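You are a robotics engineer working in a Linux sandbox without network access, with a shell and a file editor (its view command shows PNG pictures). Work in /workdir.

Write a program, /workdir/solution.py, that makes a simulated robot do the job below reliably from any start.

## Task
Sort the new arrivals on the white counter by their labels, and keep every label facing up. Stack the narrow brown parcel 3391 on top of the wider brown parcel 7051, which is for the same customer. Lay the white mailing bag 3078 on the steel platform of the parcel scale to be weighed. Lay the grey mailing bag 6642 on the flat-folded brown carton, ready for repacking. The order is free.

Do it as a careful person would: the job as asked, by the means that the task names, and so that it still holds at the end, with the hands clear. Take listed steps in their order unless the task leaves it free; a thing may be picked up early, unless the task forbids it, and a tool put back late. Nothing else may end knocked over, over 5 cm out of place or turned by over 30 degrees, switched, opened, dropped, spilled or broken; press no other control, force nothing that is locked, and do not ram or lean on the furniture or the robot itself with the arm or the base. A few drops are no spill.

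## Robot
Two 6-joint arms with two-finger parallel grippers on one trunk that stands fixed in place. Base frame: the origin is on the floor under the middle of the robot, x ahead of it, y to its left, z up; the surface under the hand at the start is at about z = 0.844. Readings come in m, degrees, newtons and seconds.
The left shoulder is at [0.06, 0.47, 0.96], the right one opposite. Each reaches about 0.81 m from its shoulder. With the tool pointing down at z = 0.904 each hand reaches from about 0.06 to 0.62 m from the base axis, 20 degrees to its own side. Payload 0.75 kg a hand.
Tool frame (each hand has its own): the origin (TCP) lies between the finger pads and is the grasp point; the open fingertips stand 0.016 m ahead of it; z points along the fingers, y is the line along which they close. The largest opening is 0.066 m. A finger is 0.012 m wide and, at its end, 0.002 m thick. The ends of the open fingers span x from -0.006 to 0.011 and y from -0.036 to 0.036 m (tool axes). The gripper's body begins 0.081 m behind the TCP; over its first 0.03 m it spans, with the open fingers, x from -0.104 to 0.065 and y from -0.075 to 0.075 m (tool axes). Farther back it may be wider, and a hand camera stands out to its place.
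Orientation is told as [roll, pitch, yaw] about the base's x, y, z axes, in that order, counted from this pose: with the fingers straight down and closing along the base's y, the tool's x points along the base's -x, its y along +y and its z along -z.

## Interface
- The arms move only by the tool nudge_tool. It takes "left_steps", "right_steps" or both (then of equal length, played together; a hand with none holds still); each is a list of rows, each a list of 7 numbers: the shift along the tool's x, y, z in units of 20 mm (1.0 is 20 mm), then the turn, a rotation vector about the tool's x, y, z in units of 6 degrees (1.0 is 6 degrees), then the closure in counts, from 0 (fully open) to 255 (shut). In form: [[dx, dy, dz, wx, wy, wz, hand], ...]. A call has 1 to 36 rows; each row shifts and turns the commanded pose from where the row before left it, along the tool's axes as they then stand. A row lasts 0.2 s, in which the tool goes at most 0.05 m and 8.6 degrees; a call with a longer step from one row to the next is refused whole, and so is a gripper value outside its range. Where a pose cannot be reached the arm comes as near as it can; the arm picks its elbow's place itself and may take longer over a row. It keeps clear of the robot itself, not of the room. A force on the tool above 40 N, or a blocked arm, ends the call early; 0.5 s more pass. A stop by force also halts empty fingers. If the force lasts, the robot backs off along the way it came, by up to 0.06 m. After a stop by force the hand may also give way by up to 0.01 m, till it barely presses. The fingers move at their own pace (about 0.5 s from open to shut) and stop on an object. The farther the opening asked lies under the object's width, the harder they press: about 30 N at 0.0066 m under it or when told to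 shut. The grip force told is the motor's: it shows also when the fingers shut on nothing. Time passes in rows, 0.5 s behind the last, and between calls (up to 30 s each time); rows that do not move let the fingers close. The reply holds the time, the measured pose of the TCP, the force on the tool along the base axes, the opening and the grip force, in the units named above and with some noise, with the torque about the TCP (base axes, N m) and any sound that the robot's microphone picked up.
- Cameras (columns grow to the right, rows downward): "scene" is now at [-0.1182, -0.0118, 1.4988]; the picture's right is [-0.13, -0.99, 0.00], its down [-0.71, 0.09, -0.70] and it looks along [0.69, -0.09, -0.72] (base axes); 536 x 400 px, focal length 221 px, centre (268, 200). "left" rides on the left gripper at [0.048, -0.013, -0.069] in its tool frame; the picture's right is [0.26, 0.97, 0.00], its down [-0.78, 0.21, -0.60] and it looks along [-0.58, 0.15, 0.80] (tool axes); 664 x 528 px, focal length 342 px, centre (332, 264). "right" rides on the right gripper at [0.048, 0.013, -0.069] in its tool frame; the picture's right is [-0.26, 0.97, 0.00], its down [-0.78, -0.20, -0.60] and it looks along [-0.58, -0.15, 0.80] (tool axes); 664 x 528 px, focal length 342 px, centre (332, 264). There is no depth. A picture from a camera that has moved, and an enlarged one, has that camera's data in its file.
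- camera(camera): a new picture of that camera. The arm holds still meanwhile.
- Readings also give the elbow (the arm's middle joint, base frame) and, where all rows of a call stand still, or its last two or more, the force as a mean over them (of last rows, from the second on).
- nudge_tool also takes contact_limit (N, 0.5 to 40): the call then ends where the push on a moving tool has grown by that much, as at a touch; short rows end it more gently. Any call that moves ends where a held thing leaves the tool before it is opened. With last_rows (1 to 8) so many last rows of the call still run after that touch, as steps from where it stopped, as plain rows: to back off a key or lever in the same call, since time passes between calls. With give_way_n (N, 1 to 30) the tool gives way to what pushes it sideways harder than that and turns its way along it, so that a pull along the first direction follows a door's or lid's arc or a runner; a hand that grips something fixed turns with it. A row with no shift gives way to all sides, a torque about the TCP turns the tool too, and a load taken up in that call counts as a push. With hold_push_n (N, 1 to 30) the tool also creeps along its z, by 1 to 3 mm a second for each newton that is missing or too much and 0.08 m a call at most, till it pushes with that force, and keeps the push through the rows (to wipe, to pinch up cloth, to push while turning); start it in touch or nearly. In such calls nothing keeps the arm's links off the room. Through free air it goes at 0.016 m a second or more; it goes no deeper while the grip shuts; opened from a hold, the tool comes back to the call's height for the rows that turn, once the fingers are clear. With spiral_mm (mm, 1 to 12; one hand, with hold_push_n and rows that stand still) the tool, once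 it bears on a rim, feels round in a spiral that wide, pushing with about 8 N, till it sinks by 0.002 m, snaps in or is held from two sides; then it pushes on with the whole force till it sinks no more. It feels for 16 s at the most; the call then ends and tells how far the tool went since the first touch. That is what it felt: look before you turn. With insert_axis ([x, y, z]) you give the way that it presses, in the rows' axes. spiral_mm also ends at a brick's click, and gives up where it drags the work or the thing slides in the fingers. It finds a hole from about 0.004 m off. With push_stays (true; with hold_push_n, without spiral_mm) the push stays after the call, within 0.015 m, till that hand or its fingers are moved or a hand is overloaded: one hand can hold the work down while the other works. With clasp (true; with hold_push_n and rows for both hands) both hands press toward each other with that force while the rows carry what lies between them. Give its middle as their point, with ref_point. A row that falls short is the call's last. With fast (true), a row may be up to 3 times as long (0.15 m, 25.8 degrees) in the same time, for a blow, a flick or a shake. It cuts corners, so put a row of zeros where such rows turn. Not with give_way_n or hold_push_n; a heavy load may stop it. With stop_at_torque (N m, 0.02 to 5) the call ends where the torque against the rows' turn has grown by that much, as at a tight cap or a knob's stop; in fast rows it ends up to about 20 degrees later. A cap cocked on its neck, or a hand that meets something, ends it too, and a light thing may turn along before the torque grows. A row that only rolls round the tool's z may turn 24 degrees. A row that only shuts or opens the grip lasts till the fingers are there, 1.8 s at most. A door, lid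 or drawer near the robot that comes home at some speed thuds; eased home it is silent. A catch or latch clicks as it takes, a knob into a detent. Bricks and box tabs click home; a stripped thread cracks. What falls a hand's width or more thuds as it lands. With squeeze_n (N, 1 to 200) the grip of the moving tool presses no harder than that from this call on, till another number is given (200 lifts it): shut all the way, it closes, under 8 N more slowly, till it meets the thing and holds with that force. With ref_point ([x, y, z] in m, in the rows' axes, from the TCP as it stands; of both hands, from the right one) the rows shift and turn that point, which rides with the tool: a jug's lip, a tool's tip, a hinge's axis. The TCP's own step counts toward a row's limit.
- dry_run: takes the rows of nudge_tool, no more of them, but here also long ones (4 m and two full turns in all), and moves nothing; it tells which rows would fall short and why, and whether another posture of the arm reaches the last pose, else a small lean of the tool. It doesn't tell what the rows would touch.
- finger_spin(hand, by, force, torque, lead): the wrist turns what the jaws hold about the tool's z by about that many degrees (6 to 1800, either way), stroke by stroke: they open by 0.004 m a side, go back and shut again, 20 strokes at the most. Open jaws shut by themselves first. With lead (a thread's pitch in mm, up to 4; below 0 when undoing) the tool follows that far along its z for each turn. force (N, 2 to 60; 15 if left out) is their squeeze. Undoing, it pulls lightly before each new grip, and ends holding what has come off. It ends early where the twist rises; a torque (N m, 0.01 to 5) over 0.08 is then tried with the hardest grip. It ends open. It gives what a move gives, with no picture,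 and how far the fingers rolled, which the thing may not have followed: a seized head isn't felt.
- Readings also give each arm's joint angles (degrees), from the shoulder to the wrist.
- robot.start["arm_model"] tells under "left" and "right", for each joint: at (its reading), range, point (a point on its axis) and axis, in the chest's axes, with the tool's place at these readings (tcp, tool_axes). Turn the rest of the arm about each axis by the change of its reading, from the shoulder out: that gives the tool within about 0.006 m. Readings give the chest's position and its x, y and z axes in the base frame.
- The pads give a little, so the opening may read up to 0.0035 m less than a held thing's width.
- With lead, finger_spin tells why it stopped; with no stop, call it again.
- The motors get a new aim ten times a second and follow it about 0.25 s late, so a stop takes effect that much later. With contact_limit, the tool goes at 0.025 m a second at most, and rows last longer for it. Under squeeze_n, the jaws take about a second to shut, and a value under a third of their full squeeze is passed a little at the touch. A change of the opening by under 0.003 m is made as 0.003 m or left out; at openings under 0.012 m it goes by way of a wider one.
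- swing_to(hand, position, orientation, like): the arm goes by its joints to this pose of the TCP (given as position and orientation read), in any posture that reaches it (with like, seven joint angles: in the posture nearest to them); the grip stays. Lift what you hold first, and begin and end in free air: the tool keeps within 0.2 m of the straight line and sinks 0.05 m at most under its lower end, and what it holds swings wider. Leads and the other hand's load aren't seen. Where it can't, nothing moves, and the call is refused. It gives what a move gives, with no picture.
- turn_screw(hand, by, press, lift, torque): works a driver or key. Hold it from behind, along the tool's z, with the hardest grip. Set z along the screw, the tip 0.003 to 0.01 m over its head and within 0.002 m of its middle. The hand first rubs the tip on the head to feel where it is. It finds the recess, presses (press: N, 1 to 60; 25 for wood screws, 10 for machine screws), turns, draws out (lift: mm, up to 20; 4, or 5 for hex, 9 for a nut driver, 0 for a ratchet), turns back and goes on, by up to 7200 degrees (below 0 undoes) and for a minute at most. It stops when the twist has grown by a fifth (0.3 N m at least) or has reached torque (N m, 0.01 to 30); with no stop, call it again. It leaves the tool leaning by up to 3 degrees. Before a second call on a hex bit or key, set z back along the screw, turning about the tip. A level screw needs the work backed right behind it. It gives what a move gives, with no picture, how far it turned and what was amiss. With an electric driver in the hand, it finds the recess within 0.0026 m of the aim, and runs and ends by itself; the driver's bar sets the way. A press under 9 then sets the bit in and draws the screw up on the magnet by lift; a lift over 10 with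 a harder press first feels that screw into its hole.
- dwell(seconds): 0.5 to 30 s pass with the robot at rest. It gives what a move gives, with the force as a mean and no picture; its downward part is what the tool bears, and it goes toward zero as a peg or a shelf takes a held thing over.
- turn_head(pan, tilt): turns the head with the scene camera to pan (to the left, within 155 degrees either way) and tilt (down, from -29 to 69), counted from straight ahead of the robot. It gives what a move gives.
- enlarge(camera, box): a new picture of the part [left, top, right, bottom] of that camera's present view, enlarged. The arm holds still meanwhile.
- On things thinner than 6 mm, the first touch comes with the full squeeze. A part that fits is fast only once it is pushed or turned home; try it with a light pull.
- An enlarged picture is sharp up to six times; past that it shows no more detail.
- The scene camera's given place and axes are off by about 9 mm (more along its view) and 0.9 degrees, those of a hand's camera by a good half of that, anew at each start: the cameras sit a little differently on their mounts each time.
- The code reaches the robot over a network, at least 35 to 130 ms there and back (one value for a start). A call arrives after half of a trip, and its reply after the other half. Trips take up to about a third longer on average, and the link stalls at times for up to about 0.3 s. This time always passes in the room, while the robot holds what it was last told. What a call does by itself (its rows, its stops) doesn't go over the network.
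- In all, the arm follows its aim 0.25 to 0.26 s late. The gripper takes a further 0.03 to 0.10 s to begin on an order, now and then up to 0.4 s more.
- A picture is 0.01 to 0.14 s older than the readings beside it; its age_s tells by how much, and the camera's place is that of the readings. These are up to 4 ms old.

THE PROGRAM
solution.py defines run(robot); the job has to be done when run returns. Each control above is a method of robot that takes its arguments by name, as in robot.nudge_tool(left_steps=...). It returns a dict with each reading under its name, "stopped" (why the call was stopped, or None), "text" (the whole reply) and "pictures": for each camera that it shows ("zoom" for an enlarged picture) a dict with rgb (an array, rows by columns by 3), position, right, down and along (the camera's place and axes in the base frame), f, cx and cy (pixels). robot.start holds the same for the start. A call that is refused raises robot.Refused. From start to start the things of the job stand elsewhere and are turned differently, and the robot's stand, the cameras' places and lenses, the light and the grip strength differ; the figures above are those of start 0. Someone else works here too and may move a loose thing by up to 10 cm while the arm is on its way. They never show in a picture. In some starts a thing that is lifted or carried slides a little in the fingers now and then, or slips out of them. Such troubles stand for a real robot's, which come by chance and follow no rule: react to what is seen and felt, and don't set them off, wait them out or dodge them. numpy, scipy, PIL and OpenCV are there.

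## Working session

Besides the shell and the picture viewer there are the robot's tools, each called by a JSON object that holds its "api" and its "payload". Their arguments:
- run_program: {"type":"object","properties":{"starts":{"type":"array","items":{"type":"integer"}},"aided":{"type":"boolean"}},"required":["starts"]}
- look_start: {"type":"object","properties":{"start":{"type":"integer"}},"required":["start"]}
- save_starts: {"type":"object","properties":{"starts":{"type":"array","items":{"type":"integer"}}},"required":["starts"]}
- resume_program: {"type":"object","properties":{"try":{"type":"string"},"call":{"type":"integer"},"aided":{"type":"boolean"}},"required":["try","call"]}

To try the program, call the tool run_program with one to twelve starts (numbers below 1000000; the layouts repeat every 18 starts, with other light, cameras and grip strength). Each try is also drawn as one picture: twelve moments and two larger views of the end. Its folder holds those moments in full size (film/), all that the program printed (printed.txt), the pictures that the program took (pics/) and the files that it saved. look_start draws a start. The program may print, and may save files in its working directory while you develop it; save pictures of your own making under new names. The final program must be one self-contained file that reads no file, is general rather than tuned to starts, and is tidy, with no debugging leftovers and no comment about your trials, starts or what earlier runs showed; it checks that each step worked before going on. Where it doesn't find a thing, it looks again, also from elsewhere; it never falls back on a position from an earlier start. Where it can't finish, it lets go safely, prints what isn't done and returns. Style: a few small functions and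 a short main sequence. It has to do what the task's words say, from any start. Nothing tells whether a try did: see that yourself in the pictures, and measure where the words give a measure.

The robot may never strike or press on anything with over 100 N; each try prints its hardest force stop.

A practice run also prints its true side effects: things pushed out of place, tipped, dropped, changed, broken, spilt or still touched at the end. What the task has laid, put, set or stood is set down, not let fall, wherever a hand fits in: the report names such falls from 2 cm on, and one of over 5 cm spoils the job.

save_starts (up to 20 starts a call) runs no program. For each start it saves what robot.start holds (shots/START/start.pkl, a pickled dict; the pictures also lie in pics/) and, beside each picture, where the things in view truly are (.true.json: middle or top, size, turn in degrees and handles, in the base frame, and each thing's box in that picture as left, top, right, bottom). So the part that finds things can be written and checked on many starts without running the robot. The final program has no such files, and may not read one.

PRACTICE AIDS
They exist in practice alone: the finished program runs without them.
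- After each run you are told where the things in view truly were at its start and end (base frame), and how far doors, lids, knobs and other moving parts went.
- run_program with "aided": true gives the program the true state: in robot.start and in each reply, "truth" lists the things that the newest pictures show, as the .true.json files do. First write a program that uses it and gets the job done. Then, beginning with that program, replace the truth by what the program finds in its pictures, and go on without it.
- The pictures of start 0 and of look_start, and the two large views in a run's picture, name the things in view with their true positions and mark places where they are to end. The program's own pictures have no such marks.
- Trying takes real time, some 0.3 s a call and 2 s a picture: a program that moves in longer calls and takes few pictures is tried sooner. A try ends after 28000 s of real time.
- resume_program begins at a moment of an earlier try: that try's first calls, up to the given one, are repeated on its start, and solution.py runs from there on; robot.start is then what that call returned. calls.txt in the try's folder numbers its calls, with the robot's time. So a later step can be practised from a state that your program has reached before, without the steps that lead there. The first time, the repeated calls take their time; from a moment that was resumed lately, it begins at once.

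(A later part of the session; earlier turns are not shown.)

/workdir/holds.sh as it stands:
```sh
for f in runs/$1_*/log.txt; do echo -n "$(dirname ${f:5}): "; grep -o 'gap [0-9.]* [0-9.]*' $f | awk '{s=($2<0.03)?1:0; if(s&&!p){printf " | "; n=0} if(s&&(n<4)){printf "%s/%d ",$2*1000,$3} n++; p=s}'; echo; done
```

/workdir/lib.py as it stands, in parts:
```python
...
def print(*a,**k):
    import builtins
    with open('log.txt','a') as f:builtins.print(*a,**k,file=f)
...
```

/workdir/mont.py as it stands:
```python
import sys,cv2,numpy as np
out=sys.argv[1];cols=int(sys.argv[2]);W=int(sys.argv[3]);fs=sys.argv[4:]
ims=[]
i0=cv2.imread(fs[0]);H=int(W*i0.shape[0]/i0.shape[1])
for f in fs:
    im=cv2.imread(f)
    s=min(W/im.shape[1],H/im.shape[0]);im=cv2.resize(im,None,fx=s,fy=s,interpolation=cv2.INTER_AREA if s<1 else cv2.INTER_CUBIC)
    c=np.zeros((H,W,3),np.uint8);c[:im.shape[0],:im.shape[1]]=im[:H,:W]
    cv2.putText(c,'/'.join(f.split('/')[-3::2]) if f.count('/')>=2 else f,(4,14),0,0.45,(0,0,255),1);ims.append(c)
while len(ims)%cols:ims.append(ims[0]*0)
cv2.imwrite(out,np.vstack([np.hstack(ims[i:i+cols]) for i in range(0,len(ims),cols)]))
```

{"api": "run_program", "payload": {"starts": [81000,81004,81017,82008,82012,82025,83016,83020,83033]}}

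```text
start 81000: the program ran to its end; ended at 101 s after 75 calls; force stops 0; side effects: none; picture: runs/058_start81000/film.png
truly, at the start (base frame, m): parcel middle [0.368, -0.059, 0.881], turned 175.0 degrees; parcel middle [0.557, -0.042, 0.891], turned -128.0 degrees; mailing bag middle [0.624, 0.199, 0.854]; scale platform top [0.399, 0.23, 0.888], turned -90.0 degrees; mailing bag middle [0.641, -0.33, 0.857]; flat-folded carton middle [0.38, -0.37, 0.847], turned -90.0 degrees; scale tare key middle [0.254, 0.15, 0.877], slid to -0.0 (shut 0.0, open 0.002); parcel scale middle [0.37, 0.23, 0.866], turned -90.0 degrees; scale power switch middle [0.255, 0.315, 0.879], turned to 12.0 degrees (shut -12.0, open 12.0)
truly, at the end (base frame, m): parcel middle [0.368, -0.059, 0.881], turned 175.0 degrees; parcel middle [0.557, -0.042, 0.891], turned -128.0 degrees; mailing bag middle [0.393, 0.234, 0.908]; scale platform top [0.399, 0.23, 0.888], turned -90.0 degrees; mailing bag middle [0.347, -0.366, 0.869]; flat-folded carton middle [0.38, -0.37, 0.847], turned -90.0 degrees; scale power switch middle [0.255, 0.315, 0.879], turned to 12.0 degrees (shut -12.0, open 12.0); parcel scale middle [0.37, 0.23, 0.866], turned -90.0 degrees; scale tare key middle [0.254, 0.15, 0.877], slid to -0.0 (shut 0.0, open 0.002)
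truly, parts that move: scale tare key slides from 0 (shut) to 2 (open) mm: -0 at the start, -0 to -0 on the way, -0 at the end; scale power switch turns from -12 (shut) to 12 (open) degrees: 12 at the start, 12 to 12 on the way, 12 at the end
grey stopped in row 9 (right hand): the held thing left the tool; the commanded pose is now the measured one

start 81004: the program ran to its end; ended at 104 s after 84 calls; force stops 0; side effects: none; picture: runs/058_start81004/film.png
truly, at the start (base frame, m): parcel middle [0.396, -0.112, 0.881], turned 135.0 degrees; parcel middle [0.592, -0.085, 0.891], turned -172.0 degrees; mailing bag middle [0.624, 0.149, 0.854]; scale platform top [0.399, 0.18, 0.888], turned -90.0 degrees; mailing bag middle [0.641, -0.38, 0.857]; flat-folded carton middle [0.38, -0.42, 0.847], turned -90.0 degrees; scale tare key middle [0.254, 0.1, 0.877], slid to -0.0 (shut 0.0, open 0.002); parcel scale middle [0.37, 0.18, 0.866], turned -90.0 degrees; scale power switch middle [0.255, 0.265, 0.879], turned to 12.0 degrees (shut -12.0, open 12.0)
truly, at the end (base frame, m): parcel middle [0.396, -0.112, 0.881], turned 135.0 degrees; parcel middle [0.592, -0.085, 0.891], turned -172.0 degrees; mailing bag middle [0.396, 0.177, 0.91]; mailing bag middle [0.324, -0.388, 0.873]; flat-folded carton middle [0.38, -0.42, 0.847], turned -90.0 degrees; scale power switch middle [0.255, 0.265, 0.879], turned to 12.0 degrees (shut -12.0, open 12.0); parcel scale middle [0.37, 0.18, 0.866], turned -90.0 degrees; scale tare key middle [0.254, 0.1, 0.877], slid to -0.0 (shut 0.0, open 0.002)
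truly, parts that move: scale tare key slides from 0 (shut) to 2 (open) mm: -0 at the start, -0 to -0 on the way, -0 at the end; scale power switch turns from -12 (shut) to 12 (open) degrees: 12 at the start, 12 to 12 on the way, 12 at the end

start 81017: the program ran to its end; ended at 93 s after 77 calls; force stops 0; side effects: none; picture: runs/058_start81017/film.png
truly, at the start (base frame, m): parcel middle [0.409, -0.015, 0.881], turned -24.0 degrees; parcel middle [0.63, 0.013, 0.891], turned 10.0 degrees; mailing bag middle [0.674, 0.249, 0.854]; scale platform top [0.449, 0.28, 0.888], turned -90.0 degrees; mailing bag middle [0.689, -0.283, 0.855]; flat-folded carton middle [0.467, -0.418, 0.847], turned -95.0 degrees; scale tare key middle [0.304, 0.2, 0.877], slid to -0.0 (shut 0.0, open 0.002); parcel scale middle [0.42, 0.28, 0.866], turned -90.0 degrees; scale power switch middle [0.305, 0.365, 0.879], turned to 12.0 degrees (shut -12.0, open 12.0)
truly, at the end (base frame, m): parcel middle [0.409, -0.015, 0.881], turned -24.0 degrees; parcel middle [0.63, 0.013, 0.891], turned 10.0 degrees; mailing bag middle [0.457, 0.291, 0.919]; mailing bag middle [0.478, -0.384, 0.876]; flat-folded carton middle [0.466, -0.418, 0.847], turned -95.0 degrees; scale power switch middle [0.305, 0.365, 0.879], turned to 12.0 degrees (shut -12.0, open 12.0); parcel scale middle [0.42, 0.28, 0.866], turned -90.0 degrees; scale tare key middle [0.304, 0.2, 0.877], slid to -0.0 (shut 0.0, open 0.002)
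truly, parts that move: scale tare key slides from 0 (shut) to 2 (open) mm: -0 at the start, -0 to -0 on the way, -0 at the end; scale power switch turns from -12 (shut) to 12 (open) degrees: 12 at the start, 12 to 12 on the way, 12 at the end

start 82008: the program ran to its end; ended at 95 s after 72 calls; force stops 0; side effects: none; picture: runs/058_start82008/film.png
truly, at the start (base frame, m): parcel middle [0.368, -0.059, 0.881], turned 175.0 degrees; parcel middle [0.557, -0.042, 0.891], turned -128.0 degrees; mailing bag middle [0.624, 0.199, 0.854]; scale platform top [0.399, 0.23, 0.888], turned -90.0 degrees; mailing bag middle [0.641, -0.33, 0.857]; flat-folded carton middle [0.38, -0.37, 0.847], turned -90.0 degrees; scale tare key middle [0.254, 0.15, 0.877], slid to -0.0 (shut 0.0, open 0.002); parcel scale middle [0.37, 0.23, 0.866], turned -90.0 degrees; scale power switch middle [0.255, 0.315, 0.879], turned to 12.0 degrees (shut -12.0, open 12.0)
truly, at the end (base frame, m): parcel middle [0.368, -0.059, 0.881], turned 175.0 degrees; parcel middle [0.557, -0.042, 0.891], turned -128.0 degrees; mailing bag middle [0.421, 0.234, 0.907]; scale platform top [0.399, 0.23, 0.888], turned -90.0 degrees; mailing bag middle [0.398, -0.361, 0.874]; flat-folded carton middle [0.38, -0.37, 0.847], turned -90.0 degrees; scale power switch middle [0.255, 0.315, 0.879], turned to 12.0 degrees (shut -12.0, open 12.0); parcel scale middle [0.37, 0.23, 0.866], turned -90.0 degrees; scale tare key middle [0.254, 0.15, 0.877], slid to -0.0 (shut 0.0, open 0.002)
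truly, parts that move: scale tare key slides from 0 (shut) to 2 (open) mm: -0 at the start, -0 to -0 on the way, -0 at the end; scale power switch turns from -12 (shut) to 12 (open) degrees: 12 at the start, 12 to 12 on the way, 12 at the end

start 82012: the program ran to its end; ended at 100 s after 78 calls; force stops 0; side effects: none; picture: runs/058_start82012/film.png
truly, at the start (base frame, m): parcel middle [0.396, -0.112, 0.881], turned 135.0 degrees; parcel middle [0.592, -0.085, 0.891], turned -172.0 degrees; mailing bag middle [0.624, 0.149, 0.854]; scale platform top [0.399, 0.18, 0.888], turned -90.0 degrees; mailing bag middle [0.641, -0.38, 0.857]; flat-folded carton middle [0.38, -0.42, 0.847], turned -90.0 degrees; scale tare key middle [0.254, 0.1, 0.877], slid to -0.0 (shut 0.0, open 0.002); parcel scale middle [0.37, 0.18, 0.866], turned -90.0 degrees; scale power switch middle [0.255, 0.265, 0.879], turned to 12.0 degrees (shut -12.0, open 12.0)
truly, at the end (base frame, m): parcel middle [0.396, -0.112, 0.881], turned 135.0 degrees; parcel middle [0.592, -0.085, 0.891], turned -172.0 degrees; mailing bag middle [0.402, 0.185, 0.905]; scale platform top [0.399, 0.18, 0.888], turned -90.0 degrees; mailing bag middle [0.384, -0.406, 0.878]; flat-folded carton middle [0.38, -0.42, 0.847], turned -90.0 degrees; scale power switch middle [0.255, 0.265, 0.879], turned to 12.0 degrees (shut -12.0, open 12.0); parcel scale middle [0.37, 0.18, 0.866], turned -90.0 degrees; scale tare key middle [0.254, 0.1, 0.877], slid to -0.0 (shut 0.0, open 0.002)
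truly, parts that move: scale tare key slides from 0 (shut) to 2 (open) mm: -0 at the start, -0 to -0 on the way, -0 at the end; scale power switch turns from -12 (shut) to 12 (open) degrees: 12 at the start, 12 to 12 on the way, 12 at the end

start 82025: the program ran to its end; ended at 104 s after 75 calls; force stops 0; side effects: none; picture: runs/058_start82025/film.png
truly, at the start (base frame, m): parcel middle [0.409, -0.015, 0.881], turned -24.0 degrees; parcel middle [0.63, 0.013, 0.891], turned 10.0 degrees; mailing bag middle [0.674, 0.249, 0.854]; scale platform top [0.449, 0.28, 0.888], turned -90.0 degrees; mailing bag middle [0.689, -0.283, 0.855]; flat-folded carton middle [0.467, -0.418, 0.847], turned -95.0 degrees; scale tare key middle [0.304, 0.2, 0.877], slid to -0.0 (shut 0.0, open 0.002); parcel scale middle [0.42, 0.28, 0.866], turned -90.0 degrees; scale power switch middle [0.305, 0.365, 0.879], turned to 12.0 degrees (shut -12.0, open 12.0)
truly, at the end (base frame, m): parcel middle [0.409, -0.015, 0.881], turned -24.0 degrees; parcel middle [0.63, 0.013, 0.891], turned 10.0 degrees; mailing bag middle [0.459, 0.271, 0.905]; mailing bag middle [0.493, -0.408, 0.875]; flat-folded carton middle [0.465, -0.418, 0.847], turned -94.0 degrees; scale power switch middle [0.305, 0.365, 0.879], turned to 12.0 degrees (shut -12.0, open 12.0); parcel scale middle [0.42, 0.28, 0.866], turned -90.0 degrees; scale tare key middle [0.304, 0.2, 0.877], slid to -0.0 (shut 0.0, open 0.002)
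truly, parts that move: scale tare key slides from 0 (shut) to 2 (open) mm: -0 at the start, -0 to -0 on the way, -0 at the end; scale power switch turns from -12 (shut) to 12 (open) degrees: 12 at the start, 12 to 12 on the way, 12 at the end

start 83016: the program ran to its end; ended at 88 s after 73 calls; force stops 0; side effects: none; picture: runs/058_start83016/film.png
truly, at the start (base frame, m): parcel middle [0.368, -0.059, 0.881], turned 175.0 degrees; parcel middle [0.557, -0.042, 0.891], turned -128.0 degrees; mailing bag middle [0.624, 0.199, 0.854]; scale platform top [0.399, 0.23, 0.888], turned -90.0 degrees; mailing bag middle [0.641, -0.33, 0.857]; flat-folded carton middle [0.38, -0.37, 0.847], turned -90.0 degrees; scale tare key middle [0.254, 0.15, 0.877], slid to -0.0 (shut 0.0, open 0.002); parcel scale middle [0.37, 0.23, 0.866], turned -90.0 degrees; scale power switch middle [0.255, 0.315, 0.879], turned to 12.0 degrees (shut -12.0, open 12.0)
truly, at the end (base frame, m): parcel middle [0.368, -0.059, 0.881], turned 175.0 degrees; parcel middle [0.557, -0.042, 0.891], turned -128.0 degrees; mailing bag middle [0.404, 0.225, 0.911]; scale platform top [0.399, 0.23, 0.888], turned -90.0 degrees; mailing bag middle [0.433, -0.356, 0.886]; flat-folded carton middle [0.38, -0.37, 0.847], turned -90.0 degrees; scale power switch middle [0.255, 0.315, 0.879], turned to 12.0 degrees (shut -12.0, open 12.0); parcel scale middle [0.37, 0.23, 0.866], turned -90.0 degrees; scale tare key middle [0.254, 0.15, 0.877], slid to -0.0 (shut 0.0, open 0.002)
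truly, parts that move: scale tare key slides from 0 (shut) to 2 (open) mm: -0 at the start, -0 to -0 on the way, -0 at the end; scale power switch turns from -12 (shut) to 12 (open) degrees: 12 at the start, 12 to 12 on the way, 12 at the end

start 83020: the program ran to its end; ended at 100 s after 79 calls; force stops 0; side effects: none; picture: runs/058_start83020/film.png
truly, at the start (base frame, m): parcel middle [0.396, -0.112, 0.881], turned 135.0 degrees; parcel middle [0.592, -0.085, 0.891], turned -172.0 degrees; mailing bag middle [0.624, 0.149, 0.854]; scale platform top [0.399, 0.18, 0.888], turned -90.0 degrees; mailing bag middle [0.641, -0.38, 0.857]; flat-folded carton middle [0.38, -0.42, 0.847], turned -90.0 degrees; scale tare key middle [0.254, 0.1, 0.877], slid to -0.0 (shut 0.0, open 0.002); parcel scale middle [0.37, 0.18, 0.866], turned -90.0 degrees; scale power switch middle [0.255, 0.265, 0.879], turned to 12.0 degrees (shut -12.0, open 12.0)
truly, at the end (base frame, m): parcel middle [0.396, -0.112, 0.881], turned 135.0 degrees; parcel middle [0.592, -0.085, 0.891], turned -172.0 degrees; mailing bag middle [0.413, 0.171, 0.911]; scale platform top [0.399, 0.18, 0.888], turned -90.0 degrees; mailing bag middle [0.387, -0.409, 0.874]; flat-folded carton middle [0.38, -0.42, 0.847], turned -90.0 degrees; scale power switch middle [0.255, 0.265, 0.879], turned to 12.0 degrees (shut -12.0, open 12.0); parcel scale middle [0.37, 0.18, 0.866], turned -90.0 degrees; scale tare key middle [0.254, 0.1, 0.877], slid to -0.0 (shut 0.0, open 0.002)
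truly, parts that move: scale tare key slides from 0 (shut) to 2 (open) mm: -0 at the start, -0 to -0 on the way, -0 at the end; scale power switch turns from -12 (shut) to 12 (open) degrees: 12 at the start, 12 to 12 on the way, 12 at the end

start 83033: the program ran to its end; ended at 92 s after 77 calls; force stops 0; side effects: none; picture: runs/058_start83033/film.png
truly, at the start (base frame, m): parcel middle [0.409, -0.015, 0.881], turned -24.0 degrees; parcel middle [0.63, 0.013, 0.891], turned 10.0 degrees; mailing bag middle [0.674, 0.249, 0.854]; scale platform top [0.449, 0.28, 0.888], turned -90.0 degrees; mailing bag middle [0.689, -0.283, 0.855]; flat-folded carton middle [0.467, -0.418, 0.847], turned -95.0 degrees; scale tare key middle [0.304, 0.2, 0.877], slid to -0.0 (shut 0.0, open 0.002); parcel scale middle [0.42, 0.28, 0.866], turned -90.0 degrees; scale power switch middle [0.305, 0.365, 0.879], turned to 12.0 degrees (shut -12.0, open 12.0)
truly, at the end (base frame, m): parcel middle [0.409, -0.015, 0.881], turned -24.0 degrees; parcel middle [0.63, 0.013, 0.891], turned 10.0 degrees; mailing bag middle [0.478, 0.264, 0.906]; scale platform top [0.449, 0.28, 0.888], turned -90.0 degrees; mailing bag middle [0.61, -0.316, 0.873]; flat-folded carton middle [0.466, -0.419, 0.847], turned -95.0 degrees; scale power switch middle [0.305, 0.365, 0.879], turned to 12.0 degrees (shut -12.0, open 12.0); parcel scale middle [0.42, 0.28, 0.866], turned -90.0 degrees; scale tare key middle [0.304, 0.2, 0.877], slid to -0.0 (shut 0.0, open 0.002)
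truly, parts that move: scale tare key slides from 0 (shut) to 2 (open) mm: -0 at the start, -0 to -0 on the way, -0 at the end; scale power switch turns from -12 (shut) to 12 (open) degrees: 12 at the start, 12 to 12 on the way, 12 at the end
grey stopped in row 16 (right hand): the held thing left the tool; the commanded pose is now the measured one
```

```bash
cd /workdir && python3 mont.py v/m.png 3 532 $(ls -d runs/058_*/g0.png) && bash holds.sh 058
```

```text
058_start81000:  | 10.9/29 9.7/26 9.6/25 9.6/25  | 0.9/5 0.8/5 0.8/5 0.8/6 
058_start81004:  | 11.6/30 9.6/24 9.9/25 9.6/25  | 2/32 2/32 1/33 1/33 
058_start81017:  | 10.1/23 9.8/23 9.5/21 9.8/22  | 13.4/28 11.5/22 11.5/22 11.2/22 
058_start82008:  | 17.3/8 15/8 15/9 14.7/8  | 18.5/9 14.3/10 14/10 13.8/9 
058_start82012:  | 21.8/8 13.2/10 12.9/10 12.3/8  | 18.5/7 14.3/9 14.3/9 14.2/9 
058_start82025:  | 25.4/8 22.1/10 20.8/7 14.5/7  | 19.6/6 15.7/8 15.6/8 15.2/9 
058_start83016:  | 10.3/30 9.4/27 9.4/27 9.4/27  | 0/31 0/31 0/29 0/32 
058_start83020:  | 10.3/31 9.2/27 8.9/26 8.9/27  | 1.6/9 1.4/8 1.4/8 1.4/9 
058_start83033:  | 17.9/26 17.5/25 17.2/24 17.2/24  | 22.6/31 0/24 
```

View /workdir/v/m.png

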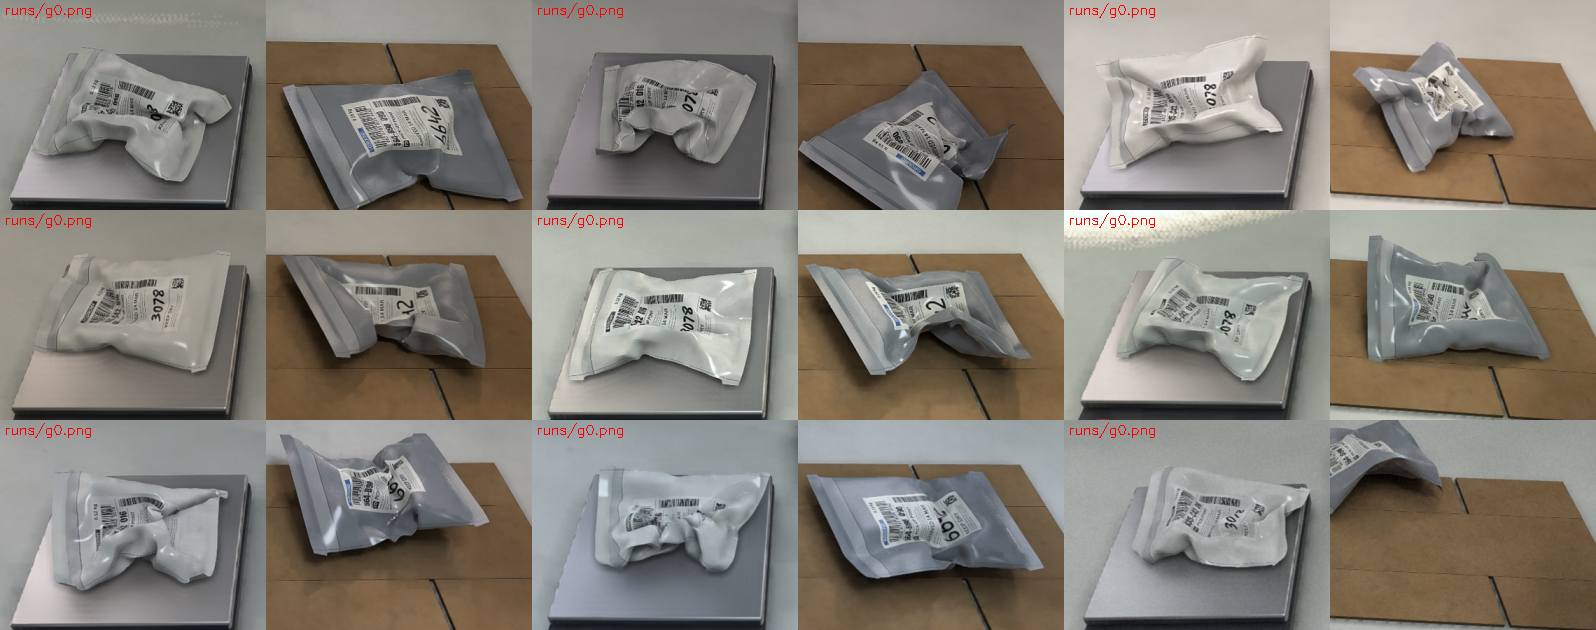

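```bash
cd /workdir && sed -i 's/^VARS=.*/VARS={84:(0.066,0.044,5),85:(0.066,0.044,9)}/' s1.py && cat dev.py s1.py > solution.py && python3 -c "
for b in (84000,85000):
    print([next(n for n in range(b,b+40) if n%18==l) for l in (0,4,5,8,11,17)])"
```

```text
[84006, 84010, 84011, 84014, 84017, 84005]
[85014, 85000, 85001, 85004, 85007, 85013]
```

{"api": "run_program", "payload": {"starts": [84006,84010,84011,84014,84017,84005,85014,85000,85001,85004,85007,85013]}}

```text
start 84006: the program ran to its end; ended at 103 s after 78 calls; force stops 0; side effects: none; picture: runs/059_start84006/film.png
truly, at the start (base frame, m): parcel middle [0.368, -0.059, 0.881], turned 175.0 degrees; parcel middle [0.557, -0.042, 0.891], turned -128.0 degrees; mailing bag middle [0.624, 0.198, 0.854]; scale platform top [0.399, 0.23, 0.888], turned -90.0 degrees; mailing bag middle [0.641, -0.33, 0.857]; flat-folded carton middle [0.38, -0.37, 0.847], turned -90.0 degrees; scale tare key middle [0.254, 0.15, 0.877], slid to -0.0 (shut 0.0, open 0.002); parcel scale middle [0.37, 0.23, 0.866], turned -90.0 degrees; scale power switch middle [0.255, 0.315, 0.879], turned to 12.0 degrees (shut -12.0, open 12.0)
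truly, at the end (base frame, m): parcel middle [0.368, -0.059, 0.881], turned 175.0 degrees; parcel middle [0.557, -0.042, 0.891], turned -128.0 degrees; mailing bag middle [0.394, 0.234, 0.905]; scale platform top [0.399, 0.23, 0.888], turned -90.0 degrees; mailing bag middle [0.365, -0.364, 0.876]; flat-folded carton middle [0.38, -0.37, 0.847], turned -90.0 degrees; scale power switch middle [0.255, 0.315, 0.879], turned to 12.0 degrees (shut -12.0, open 12.0); parcel scale middle [0.37, 0.23, 0.866], turned -90.0 degrees; scale tare key middle [0.254, 0.15, 0.877], slid to -0.0 (shut 0.0, open 0.002)
truly, parts that move: scale tare key slides from 0 (shut) to 2 (open) mm: -0 at the start, -0 to -0 on the way, -0 at the end; scale power switch turns from -12 (shut) to 12 (open) degrees: 12 at the start, 12 to 12 on the way, 12 at the end

start 84010: the program ran to its end; ended at 97 s after 79 calls; force stops 0; side effects: none; picture: runs/059_start84010/film.png
truly, at the start (base frame, m): parcel middle [0.396, -0.112, 0.881], turned 135.0 degrees; parcel middle [0.592, -0.085, 0.891], turned -172.0 degrees; mailing bag middle [0.624, 0.148, 0.854]; scale platform top [0.399, 0.18, 0.888], turned -90.0 degrees; mailing bag middle [0.641, -0.38, 0.857]; flat-folded carton middle [0.38, -0.42, 0.847], turned -90.0 degrees; scale tare key middle [0.254, 0.1, 0.877], slid to -0.0 (shut 0.0, open 0.002); parcel scale middle [0.37, 0.18, 0.866], turned -90.0 degrees; scale power switch middle [0.255, 0.265, 0.879], turned to 12.0 degrees (shut -12.0, open 12.0)
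truly, at the end (base frame, m): parcel middle [0.396, -0.112, 0.881], turned 135.0 degrees; parcel middle [0.592, -0.085, 0.891], turned -172.0 degrees; mailing bag middle [0.606, 0.155, 0.864]; scale platform top [0.399, 0.18, 0.888], turned -90.0 degrees; mailing bag middle [0.379, -0.406, 0.876]; flat-folded carton middle [0.38, -0.42, 0.847], turned -90.0 degrees; scale power switch middle [0.255, 0.265, 0.879], turned to 12.0 degrees (shut -12.0, open 12.0); parcel scale middle [0.37, 0.18, 0.866], turned -90.0 degrees; scale tare key middle [0.254, 0.1, 0.877], slid to -0.0 (shut 0.0, open 0.002)
truly, parts that move: scale tare key slides from 0 (shut) to 2 (open) mm: -0 at the start, -0 to -0 on the way, -0 at the end; scale power switch turns from -12 (shut) to 12 (open) degrees: 12 at the start, 12 to 12 on the way, 12 at the end
white stopped in row 8 (left hand): the held thing left the tool; the commanded pose is now the measured one

start 84011: the program ran to its end; ended at 87 s after 70 calls; force stops 0; side effects: none; picture: runs/059_start84011/film.png
truly, at the start (base frame, m): parcel middle [0.369, 0.084, 0.881], turned 74.0 degrees; parcel middle [0.651, 0.141, 0.891], turned 88.0 degrees; mailing bag middle [0.674, 0.348, 0.854]; scale platform top [0.449, 0.38, 0.888], turned -90.0 degrees; mailing bag middle [0.688, -0.182, 0.855]; flat-folded carton middle [0.46, -0.226, 0.847], turned -86.0 degrees; scale tare key middle [0.304, 0.3, 0.877], slid to -0.0 (shut 0.0, open 0.002); parcel scale middle [0.42, 0.38, 0.866], turned -90.0 degrees; scale power switch middle [0.305, 0.465, 0.879], turned to 12.0 degrees (shut -12.0, open 12.0)
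truly, at the end (base frame, m): parcel middle [0.369, 0.084, 0.881], turned 74.0 degrees; parcel middle [0.651, 0.141, 0.891], turned 88.0 degrees; mailing bag middle [0.673, 0.347, 0.856]; scale platform top [0.449, 0.38, 0.888], turned -90.0 degrees; mailing bag middle [0.47, -0.209, 0.881]; flat-folded carton middle [0.46, -0.226, 0.847], turned -86.0 degrees; scale power switch middle [0.305, 0.465, 0.879], turned to 12.0 degrees (shut -12.0, open 12.0); scale tare key middle [0.304, 0.3, 0.877], slid to -0.0 (shut 0.0, open 0.002); parcel scale middle [0.42, 0.38, 0.866], turned -90.0 degrees
truly, parts that move: scale tare key slides from 0 (shut) to 2 (open) mm: -0 at the start, -0 to -0 on the way, -0 at the end; scale power switch turns from -12 (shut) to 12 (open) degrees: 12 at the start, 12 to 12 on the way, 12 at the end
white stopped in row 5 (left hand): the held thing left the tool; the commanded pose is now the measured one

start 84014: the program ran to its end; ended at 87 s after 67 calls; force stops 0; side effects: none; picture: runs/059_start84014/film.png
truly, at the start (base frame, m): parcel middle [0.395, -0.016, 0.881], turned 44.0 degrees; parcel middle [0.619, -0.05, 0.891], turned 52.0 degrees; mailing bag middle [0.624, 0.199, 0.854]; scale platform top [0.399, 0.23, 0.888], turned -90.0 degrees; mailing bag middle [0.641, -0.33, 0.857]; flat-folded carton middle [0.38, -0.37, 0.847], turned -90.0 degrees; scale tare key middle [0.254, 0.15, 0.877], slid to -0.0 (shut 0.0, open 0.002); parcel scale middle [0.37, 0.23, 0.866], turned -90.0 degrees; scale power switch middle [0.255, 0.315, 0.879], turned to 12.0 degrees (shut -12.0, open 12.0)
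truly, at the end (base frame, m): parcel middle [0.395, -0.016, 0.881], turned 44.0 degrees; parcel middle [0.619, -0.05, 0.891], turned 52.0 degrees; mailing bag middle [0.603, 0.203, 0.862]; scale platform top [0.399, 0.23, 0.888], turned -90.0 degrees; mailing bag middle [0.635, -0.327, 0.861]; flat-folded carton middle [0.38, -0.37, 0.847], turned -90.0 degrees; scale power switch middle [0.255, 0.315, 0.879], turned to 12.0 degrees (shut -12.0, open 12.0); parcel scale middle [0.37, 0.23, 0.866], turned -90.0 degrees; scale tare key middle [0.254, 0.15, 0.877], slid to -0.0 (shut 0.0, open 0.002)
truly, parts that move: scale tare key slides from 0 (shut) to 2 (open) mm: -0 at the start, -0 to -0 on the way, -0 at the end; scale power switch turns from -12 (shut) to 12 (open) degrees: 12 at the start, 12 to 12 on the way, 12 at the end
white stopped in row 9 (left hand): the held thing left the tool; the commanded pose is now the measured one

start 84017: the program ran to its end; ended at 89 s after 68 calls; force stops 0; side effects: none; picture: runs/059_start84017/film.png
truly, at the start (base frame, m): parcel middle [0.321, 0.032, 0.881], turned 0.0 degrees; parcel middle [0.555, 0.028, 0.891], turned -75.0 degrees; mailing bag middle [0.624, 0.248, 0.854]; scale platform top [0.399, 0.28, 0.888], turned -90.0 degrees; mailing bag middle [0.641, -0.28, 0.857]; flat-folded carton middle [0.38, -0.32, 0.847], turned -90.0 degrees; scale tare key middle [0.254, 0.2, 0.877], slid to -0.0 (shut 0.0, open 0.002); parcel scale middle [0.37, 0.28, 0.866], turned -90.0 degrees; scale power switch middle [0.255, 0.365, 0.879], turned to 12.0 degrees (shut -12.0, open 12.0)
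truly, at the end (base frame, m): parcel middle [0.321, 0.032, 0.881], turned 0.0 degrees; parcel middle [0.555, 0.028, 0.891], turned -75.0 degrees; mailing bag middle [0.623, 0.246, 0.855]; scale platform top [0.399, 0.28, 0.888], turned -90.0 degrees; mailing bag middle [0.643, -0.286, 0.862]; flat-folded carton middle [0.38, -0.32, 0.847], turned -90.0 degrees; scale power switch middle [0.255, 0.365, 0.879], turned to 12.0 degrees (shut -12.0, open 12.0); parcel scale middle [0.37, 0.28, 0.866], turned -90.0 degrees; scale tare key middle [0.254, 0.2, 0.877], slid to -0.0 (shut 0.0, open 0.002)
truly, parts that move: scale tare key slides from 0 (shut) to 2 (open) mm: -0 at the start, -0 to -0 on the way, -0 at the end; scale power switch turns from -12 (shut) to 12 (open) degrees: 12 at the start, 12 to 12 on the way, 12 at the end
white stopped in row 5 (left hand): the held thing left the tool; the commanded pose is now the measured one

start 84005: the program ran to its end; ended at 95 s after 70 calls; force stops 0; side effects: none; picture: runs/059_start84005/film.png
truly, at the start (base frame, m): parcel middle [0.409, -0.015, 0.881], turned -24.0 degrees; parcel middle [0.63, 0.013, 0.891], turned 10.0 degrees; mailing bag middle [0.674, 0.249, 0.854]; scale platform top [0.449, 0.28, 0.888], turned -90.0 degrees; mailing bag middle [0.689, -0.283, 0.855]; flat-folded carton middle [0.467, -0.418, 0.847], turned -95.0 degrees; scale tare key middle [0.304, 0.2, 0.877], slid to -0.0 (shut 0.0, open 0.002); parcel scale middle [0.42, 0.28, 0.866], turned -90.0 degrees; scale power switch middle [0.305, 0.365, 0.879], turned to 12.0 degrees (shut -12.0, open 12.0)
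truly, at the end (base frame, m): parcel middle [0.409, -0.015, 0.881], turned -24.0 degrees; parcel middle [0.63, 0.013, 0.891], turned 10.0 degrees; mailing bag middle [0.441, 0.286, 0.906]; scale platform top [0.449, 0.28, 0.888], turned -90.0 degrees; mailing bag middle [0.601, -0.318, 0.872]; flat-folded carton middle [0.467, -0.418, 0.847], turned -95.0 degrees; scale power switch middle [0.305, 0.365, 0.879], turned to 12.0 degrees (shut -12.0, open 12.0); parcel scale middle [0.42, 0.28, 0.866], turned -90.0 degrees; scale tare key middle [0.304, 0.2, 0.877], slid to -0.0 (shut 0.0, open 0.002)
truly, parts that move: scale tare key slides from 0 (shut) to 2 (open) mm: -0 at the start, -0 to -0 on the way, -0 at the end; scale power switch turns from -12 (shut) to 12 (open) degrees: 12 at the start, 12 to 12 on the way, 12 at the end
grey stopped in row 6 (right hand): the held thing left the tool; the commanded pose is now the measured one

start 85014: the program ran to its end; ended at 98 s after 78 calls; force stops 0; side effects: none; picture: runs/059_start85014/film.png
truly, at the start (base frame, m): parcel middle [0.368, -0.059, 0.881], turned 175.0 degrees; parcel middle [0.557, -0.042, 0.891], turned -128.0 degrees; mailing bag middle [0.624, 0.198, 0.854]; scale platform top [0.399, 0.23, 0.888], turned -90.0 degrees; mailing bag middle [0.641, -0.33, 0.857]; flat-folded carton middle [0.38, -0.37, 0.847], turned -90.0 degrees; scale tare key middle [0.254, 0.15, 0.877], slid to -0.0 (shut 0.0, open 0.002); parcel scale middle [0.37, 0.23, 0.866], turned -90.0 degrees; scale power switch middle [0.255, 0.315, 0.879], turned to 12.0 degrees (shut -12.0, open 12.0)
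truly, at the end (base frame, m): parcel middle [0.368, -0.059, 0.881], turned 175.0 degrees; parcel middle [0.557, -0.042, 0.891], turned -128.0 degrees; mailing bag middle [0.467, 0.22, 0.907]; scale platform top [0.399, 0.23, 0.888], turned -90.0 degrees; mailing bag middle [0.406, -0.36, 0.873]; flat-folded carton middle [0.38, -0.37, 0.847], turned -90.0 degrees; scale power switch middle [0.255, 0.315, 0.879], turned to 12.0 degrees (shut -12.0, open 12.0); parcel scale middle [0.37, 0.23, 0.866], turned -90.0 degrees; scale tare key middle [0.254, 0.15, 0.877], slid to -0.0 (shut 0.0, open 0.002)
truly, parts that move: scale tare key slides from 0 (shut) to 2 (open) mm: -0 at the start, -0 to -0 on the way, -0 at the end; scale power switch turns from -12 (shut) to 12 (open) degrees: 12 at the start, 12 to 12 on the way, 12 at the end
white stopped in row 4 (left hand): the held thing left the tool; the commanded pose is now the measured one

start 85000: the program ran to its end; ended at 108 s after 78 calls; force stops 0; side effects: none; picture: runs/059_start85000/film.png
truly, at the start (base frame, m): parcel middle [0.396, -0.112, 0.881], turned 135.0 degrees; parcel middle [0.592, -0.085, 0.891], turned -172.0 degrees; mailing bag middle [0.624, 0.149, 0.854]; scale platform top [0.399, 0.18, 0.888], turned -90.0 degrees; mailing bag middle [0.641, -0.38, 0.857]; flat-folded carton middle [0.38, -0.42, 0.847], turned -90.0 degrees; scale tare key middle [0.254, 0.1, 0.877], slid to -0.0 (shut 0.0, open 0.002); parcel scale middle [0.37, 0.18, 0.866], turned -90.0 degrees; scale power switch middle [0.255, 0.265, 0.879], turned to 12.0 degrees (shut -12.0, open 12.0)
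truly, at the end (base frame, m): parcel middle [0.396, -0.112, 0.881], turned 135.0 degrees; parcel middle [0.592, -0.085, 0.891], turned -172.0 degrees; mailing bag middle [0.403, 0.182, 0.906]; scale platform top [0.399, 0.18, 0.888], turned -90.0 degrees; mailing bag middle [0.364, -0.413, 0.876]; flat-folded carton middle [0.38, -0.42, 0.847], turned -90.0 degrees; scale power switch middle [0.255, 0.265, 0.879], turned to 12.0 degrees (shut -12.0, open 12.0); parcel scale middle [0.37, 0.18, 0.866], turned -90.0 degrees; scale tare key middle [0.254, 0.1, 0.877], slid to -0.0 (shut 0.0, open 0.002)
truly, parts that move: scale tare key slides from 0 (shut) to 2 (open) mm: -0 at the start, -0 to -0 on the way, -0 at the end; scale power switch turns from -12 (shut) to 12 (open) degrees: 12 at the start, 12 to 12 on the way, 12 at the end

start 85001: the program ran to its end; ended at 88 s after 66 calls; force stops 0; side effects: none; picture: runs/059_start85001/film.png
truly, at the start (base frame, m): parcel middle [0.369, 0.084, 0.881], turned 74.0 degrees; parcel middle [0.651, 0.141, 0.891], turned 88.0 degrees; mailing bag middle [0.674, 0.348, 0.854]; scale platform top [0.449, 0.38, 0.888], turned -90.0 degrees; mailing bag middle [0.688, -0.182, 0.855]; flat-folded carton middle [0.46, -0.226, 0.847], turned -86.0 degrees; scale tare key middle [0.304, 0.3, 0.877], slid to -0.0 (shut 0.0, open 0.002); parcel scale middle [0.42, 0.38, 0.866], turned -90.0 degrees; scale power switch middle [0.305, 0.465, 0.879], turned to 12.0 degrees (shut -12.0, open 12.0)
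truly, at the end (base frame, m): parcel middle [0.369, 0.084, 0.881], turned 74.0 degrees; parcel middle [0.651, 0.141, 0.891], turned 88.0 degrees; mailing bag middle [0.586, 0.326, 0.88]; scale platform top [0.449, 0.38, 0.888], turned -90.0 degrees; mailing bag middle [0.61, -0.196, 0.865]; flat-folded carton middle [0.46, -0.226, 0.847], turned -86.0 degrees; scale power switch middle [0.305, 0.465, 0.879], turned to 12.0 degrees (shut -12.0, open 12.0); scale tare key middle [0.304, 0.3, 0.877], slid to -0.0 (shut 0.0, open 0.002); parcel scale middle [0.42, 0.38, 0.866], turned -90.0 degrees
truly, parts that move: scale tare key slides from 0 (shut) to 2 (open) mm: -0 at the start, -0 to -0 on the way, -0 at the end; scale power switch turns from -12 (shut) to 12 (open) degrees: 12 at the start, 12 to 12 on the way, 12 at the end
white stopped in row 4 (left hand): the held thing left the tool; the commanded pose is now the measured one
grey stopped in row 6 (right hand): the held thing left the tool; the commanded pose is now the measured one

start 85004: the program ran to its end; ended at 100 s after 74 calls; force stops 0; side effects: none; picture: runs/059_start85004/film.png
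truly, at the start (base frame, m): parcel middle [0.395, -0.016, 0.881], turned 44.0 degrees; parcel middle [0.619, -0.05, 0.891], turned 52.0 degrees; mailing bag middle [0.624, 0.198, 0.854]; scale platform top [0.399, 0.23, 0.888], turned -90.0 degrees; mailing bag middle [0.641, -0.33, 0.857]; flat-folded carton middle [0.38, -0.37, 0.847], turned -90.0 degrees; scale tare key middle [0.254, 0.15, 0.877], slid to -0.0 (shut 0.0, open 0.002); parcel scale middle [0.37, 0.23, 0.866], turned -90.0 degrees; scale power switch middle [0.255, 0.315, 0.879], turned to 12.0 degrees (shut -12.0, open 12.0)
truly, at the end (base frame, m): parcel middle [0.395, -0.016, 0.881], turned 44.0 degrees; parcel middle [0.619, -0.05, 0.891], turned 52.0 degrees; mailing bag middle [0.415, 0.216, 0.906]; scale platform top [0.399, 0.23, 0.888], turned -90.0 degrees; mailing bag middle [0.642, -0.329, 0.86]; flat-folded carton middle [0.38, -0.37, 0.847], turned -90.0 degrees; scale power switch middle [0.255, 0.315, 0.879], turned to 12.0 degrees (shut -12.0, open 12.0); parcel scale middle [0.37, 0.23, 0.866], turned -90.0 degrees; scale tare key middle [0.254, 0.15, 0.877], slid to -0.0 (shut 0.0, open 0.002)
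truly, parts that move: scale tare key slides from 0 (shut) to 2 (open) mm: -0 at the start, -0 to -0 on the way, -0 at the end; scale power switch turns from -12 (shut) to 12 (open) degrees: 12 at the start, 12 to 12 on the way, 12 at the end

start 85007: the program ran to its end; ended at 84 s after 68 calls; force stops 0; side effects: none; picture: runs/059_start85007/film.png
truly, at the start (base frame, m): parcel middle [0.321, 0.032, 0.881], turned 0.0 degrees; parcel middle [0.555, 0.028, 0.891], turned -75.0 degrees; mailing bag middle [0.624, 0.248, 0.854]; scale platform top [0.399, 0.28, 0.888], turned -90.0 degrees; mailing bag middle [0.641, -0.28, 0.857]; flat-folded carton middle [0.38, -0.32, 0.847], turned -90.0 degrees; scale tare key middle [0.254, 0.2, 0.877], slid to -0.0 (shut 0.0, open 0.002); parcel scale middle [0.37, 0.28, 0.866], turned -90.0 degrees; scale power switch middle [0.255, 0.365, 0.879], turned to 12.0 degrees (shut -12.0, open 12.0)
truly, at the end (base frame, m): parcel middle [0.321, 0.032, 0.881], turned 0.0 degrees; parcel middle [0.555, 0.028, 0.891], turned -75.0 degrees; mailing bag middle [0.618, 0.249, 0.857]; scale platform top [0.399, 0.28, 0.888], turned -90.0 degrees; mailing bag middle [0.416, -0.308, 0.879]; flat-folded carton middle [0.38, -0.32, 0.847], turned -90.0 degrees; scale power switch middle [0.255, 0.365, 0.879], turned to 12.0 degrees (shut -12.0, open 12.0); parcel scale middle [0.37, 0.28, 0.866], turned -90.0 degrees; scale tare key middle [0.254, 0.2, 0.877], slid to -0.0 (shut 0.0, open 0.002)
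truly, parts that move: scale tare key slides from 0 (shut) to 2 (open) mm: -0 at the start, -0 to -0 on the way, -0 at the end; scale power switch turns from -12 (shut) to 12 (open) degrees: 12 at the start, 12 to 12 on the way, 12 at the end
white stopped in row 6 (left hand): the held thing left the tool; the commanded pose is now the measured one

start 85013: the program ran to its end; ended at 104 s after 76 calls; force stops 0; side effects: none; picture: runs/059_start85013/film.png
truly, at the start (base frame, m): parcel middle [0.409, -0.015, 0.881], turned -24.0 degrees; parcel middle [0.63, 0.013, 0.891], turned 10.0 degrees; mailing bag middle [0.674, 0.248, 0.854]; scale platform top [0.449, 0.28, 0.888], turned -90.0 degrees; mailing bag middle [0.689, -0.283, 0.855]; flat-folded carton middle [0.467, -0.418, 0.847], turned -95.0 degrees; scale tare key middle [0.304, 0.2, 0.877], slid to -0.0 (shut 0.0, open 0.002); parcel scale middle [0.42, 0.28, 0.866], turned -90.0 degrees; scale power switch middle [0.305, 0.365, 0.879], turned to 12.0 degrees (shut -12.0, open 12.0)
truly, at the end (base frame, m): parcel middle [0.409, -0.015, 0.881], turned -24.0 degrees; parcel middle [0.63, 0.013, 0.891], turned 10.0 degrees; mailing bag middle [0.437, 0.281, 0.905]; scale platform top [0.449, 0.28, 0.888], turned -90.0 degrees; mailing bag middle [0.47, -0.409, 0.876]; flat-folded carton middle [0.467, -0.418, 0.847], turned -95.0 degrees; scale power switch middle [0.305, 0.365, 0.879], turned to 12.0 degrees (shut -12.0, open 12.0); parcel scale middle [0.42, 0.28, 0.866], turned -90.0 degrees; scale tare key middle [0.304, 0.2, 0.877], slid to -0.0 (shut 0.0, open 0.002)
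truly, parts that move: scale tare key slides from 0 (shut) to 2 (open) mm: -0 at the start, -0 to -0 on the way, -0 at the end; scale power switch turns from -12 (shut) to 12 (open) degrees: 12 at the start, 12 to 12 on the way, 12 at the end
```

```bash
cd /workdir && python3 mont.py v/m.png 3 500 $(ls -d runs/059_*/g0.png) && bash holds.sh 059
```

```text
059_start84005:  | 28.1/5 24.8/6 24.4/4 24.1/3  | 23.7/6 17.4/4 0.7/0 
059_start84006:  | 26.8/3 15.9/6 15.9/6 15.9/5  | 26.5/5 17/3 16.8/2 16.8/3 
059_start84010:  | 0/5  | 28.5/4 24.6/2 24.6/2 24.6/2 
059_start84011:  | 14.5/3 3.3/7 3.3/6 3.3/6 
059_start84014:  | 12.5/0  | 18.6/0 0/17 0/16 0/18 
059_start84017:  | 14.6/0 0/0 0/0 0/0 
059_start85000:  | 15.6/8 14.4/7 14.4/7 14.4/7  | 22/6 14.1/7 14.1/7 14.1/7 
059_start85001:  | 25.1/7 21.9/6 0/6  | 27/5 2.4/0 
059_start85004:  | 20.4/5 15/5 15/5 14.3/7  | 13.8/0 0/23 0/23 0/23 
059_start85007:  | 11.3/0  | 20.9/6 15.1/7 14.7/7 14.6/7 
059_start85013:  | 27.8/5 25.2/6 23.8/5 23.8/5  | 21.7/6 16.2/5 15.4/7 15.1/5 
059_start85014:  | 28.8/6 23.5/8 23.2/7 23/7  | 24.2/5 16.6/5 16.6/6 16.6/5 
```

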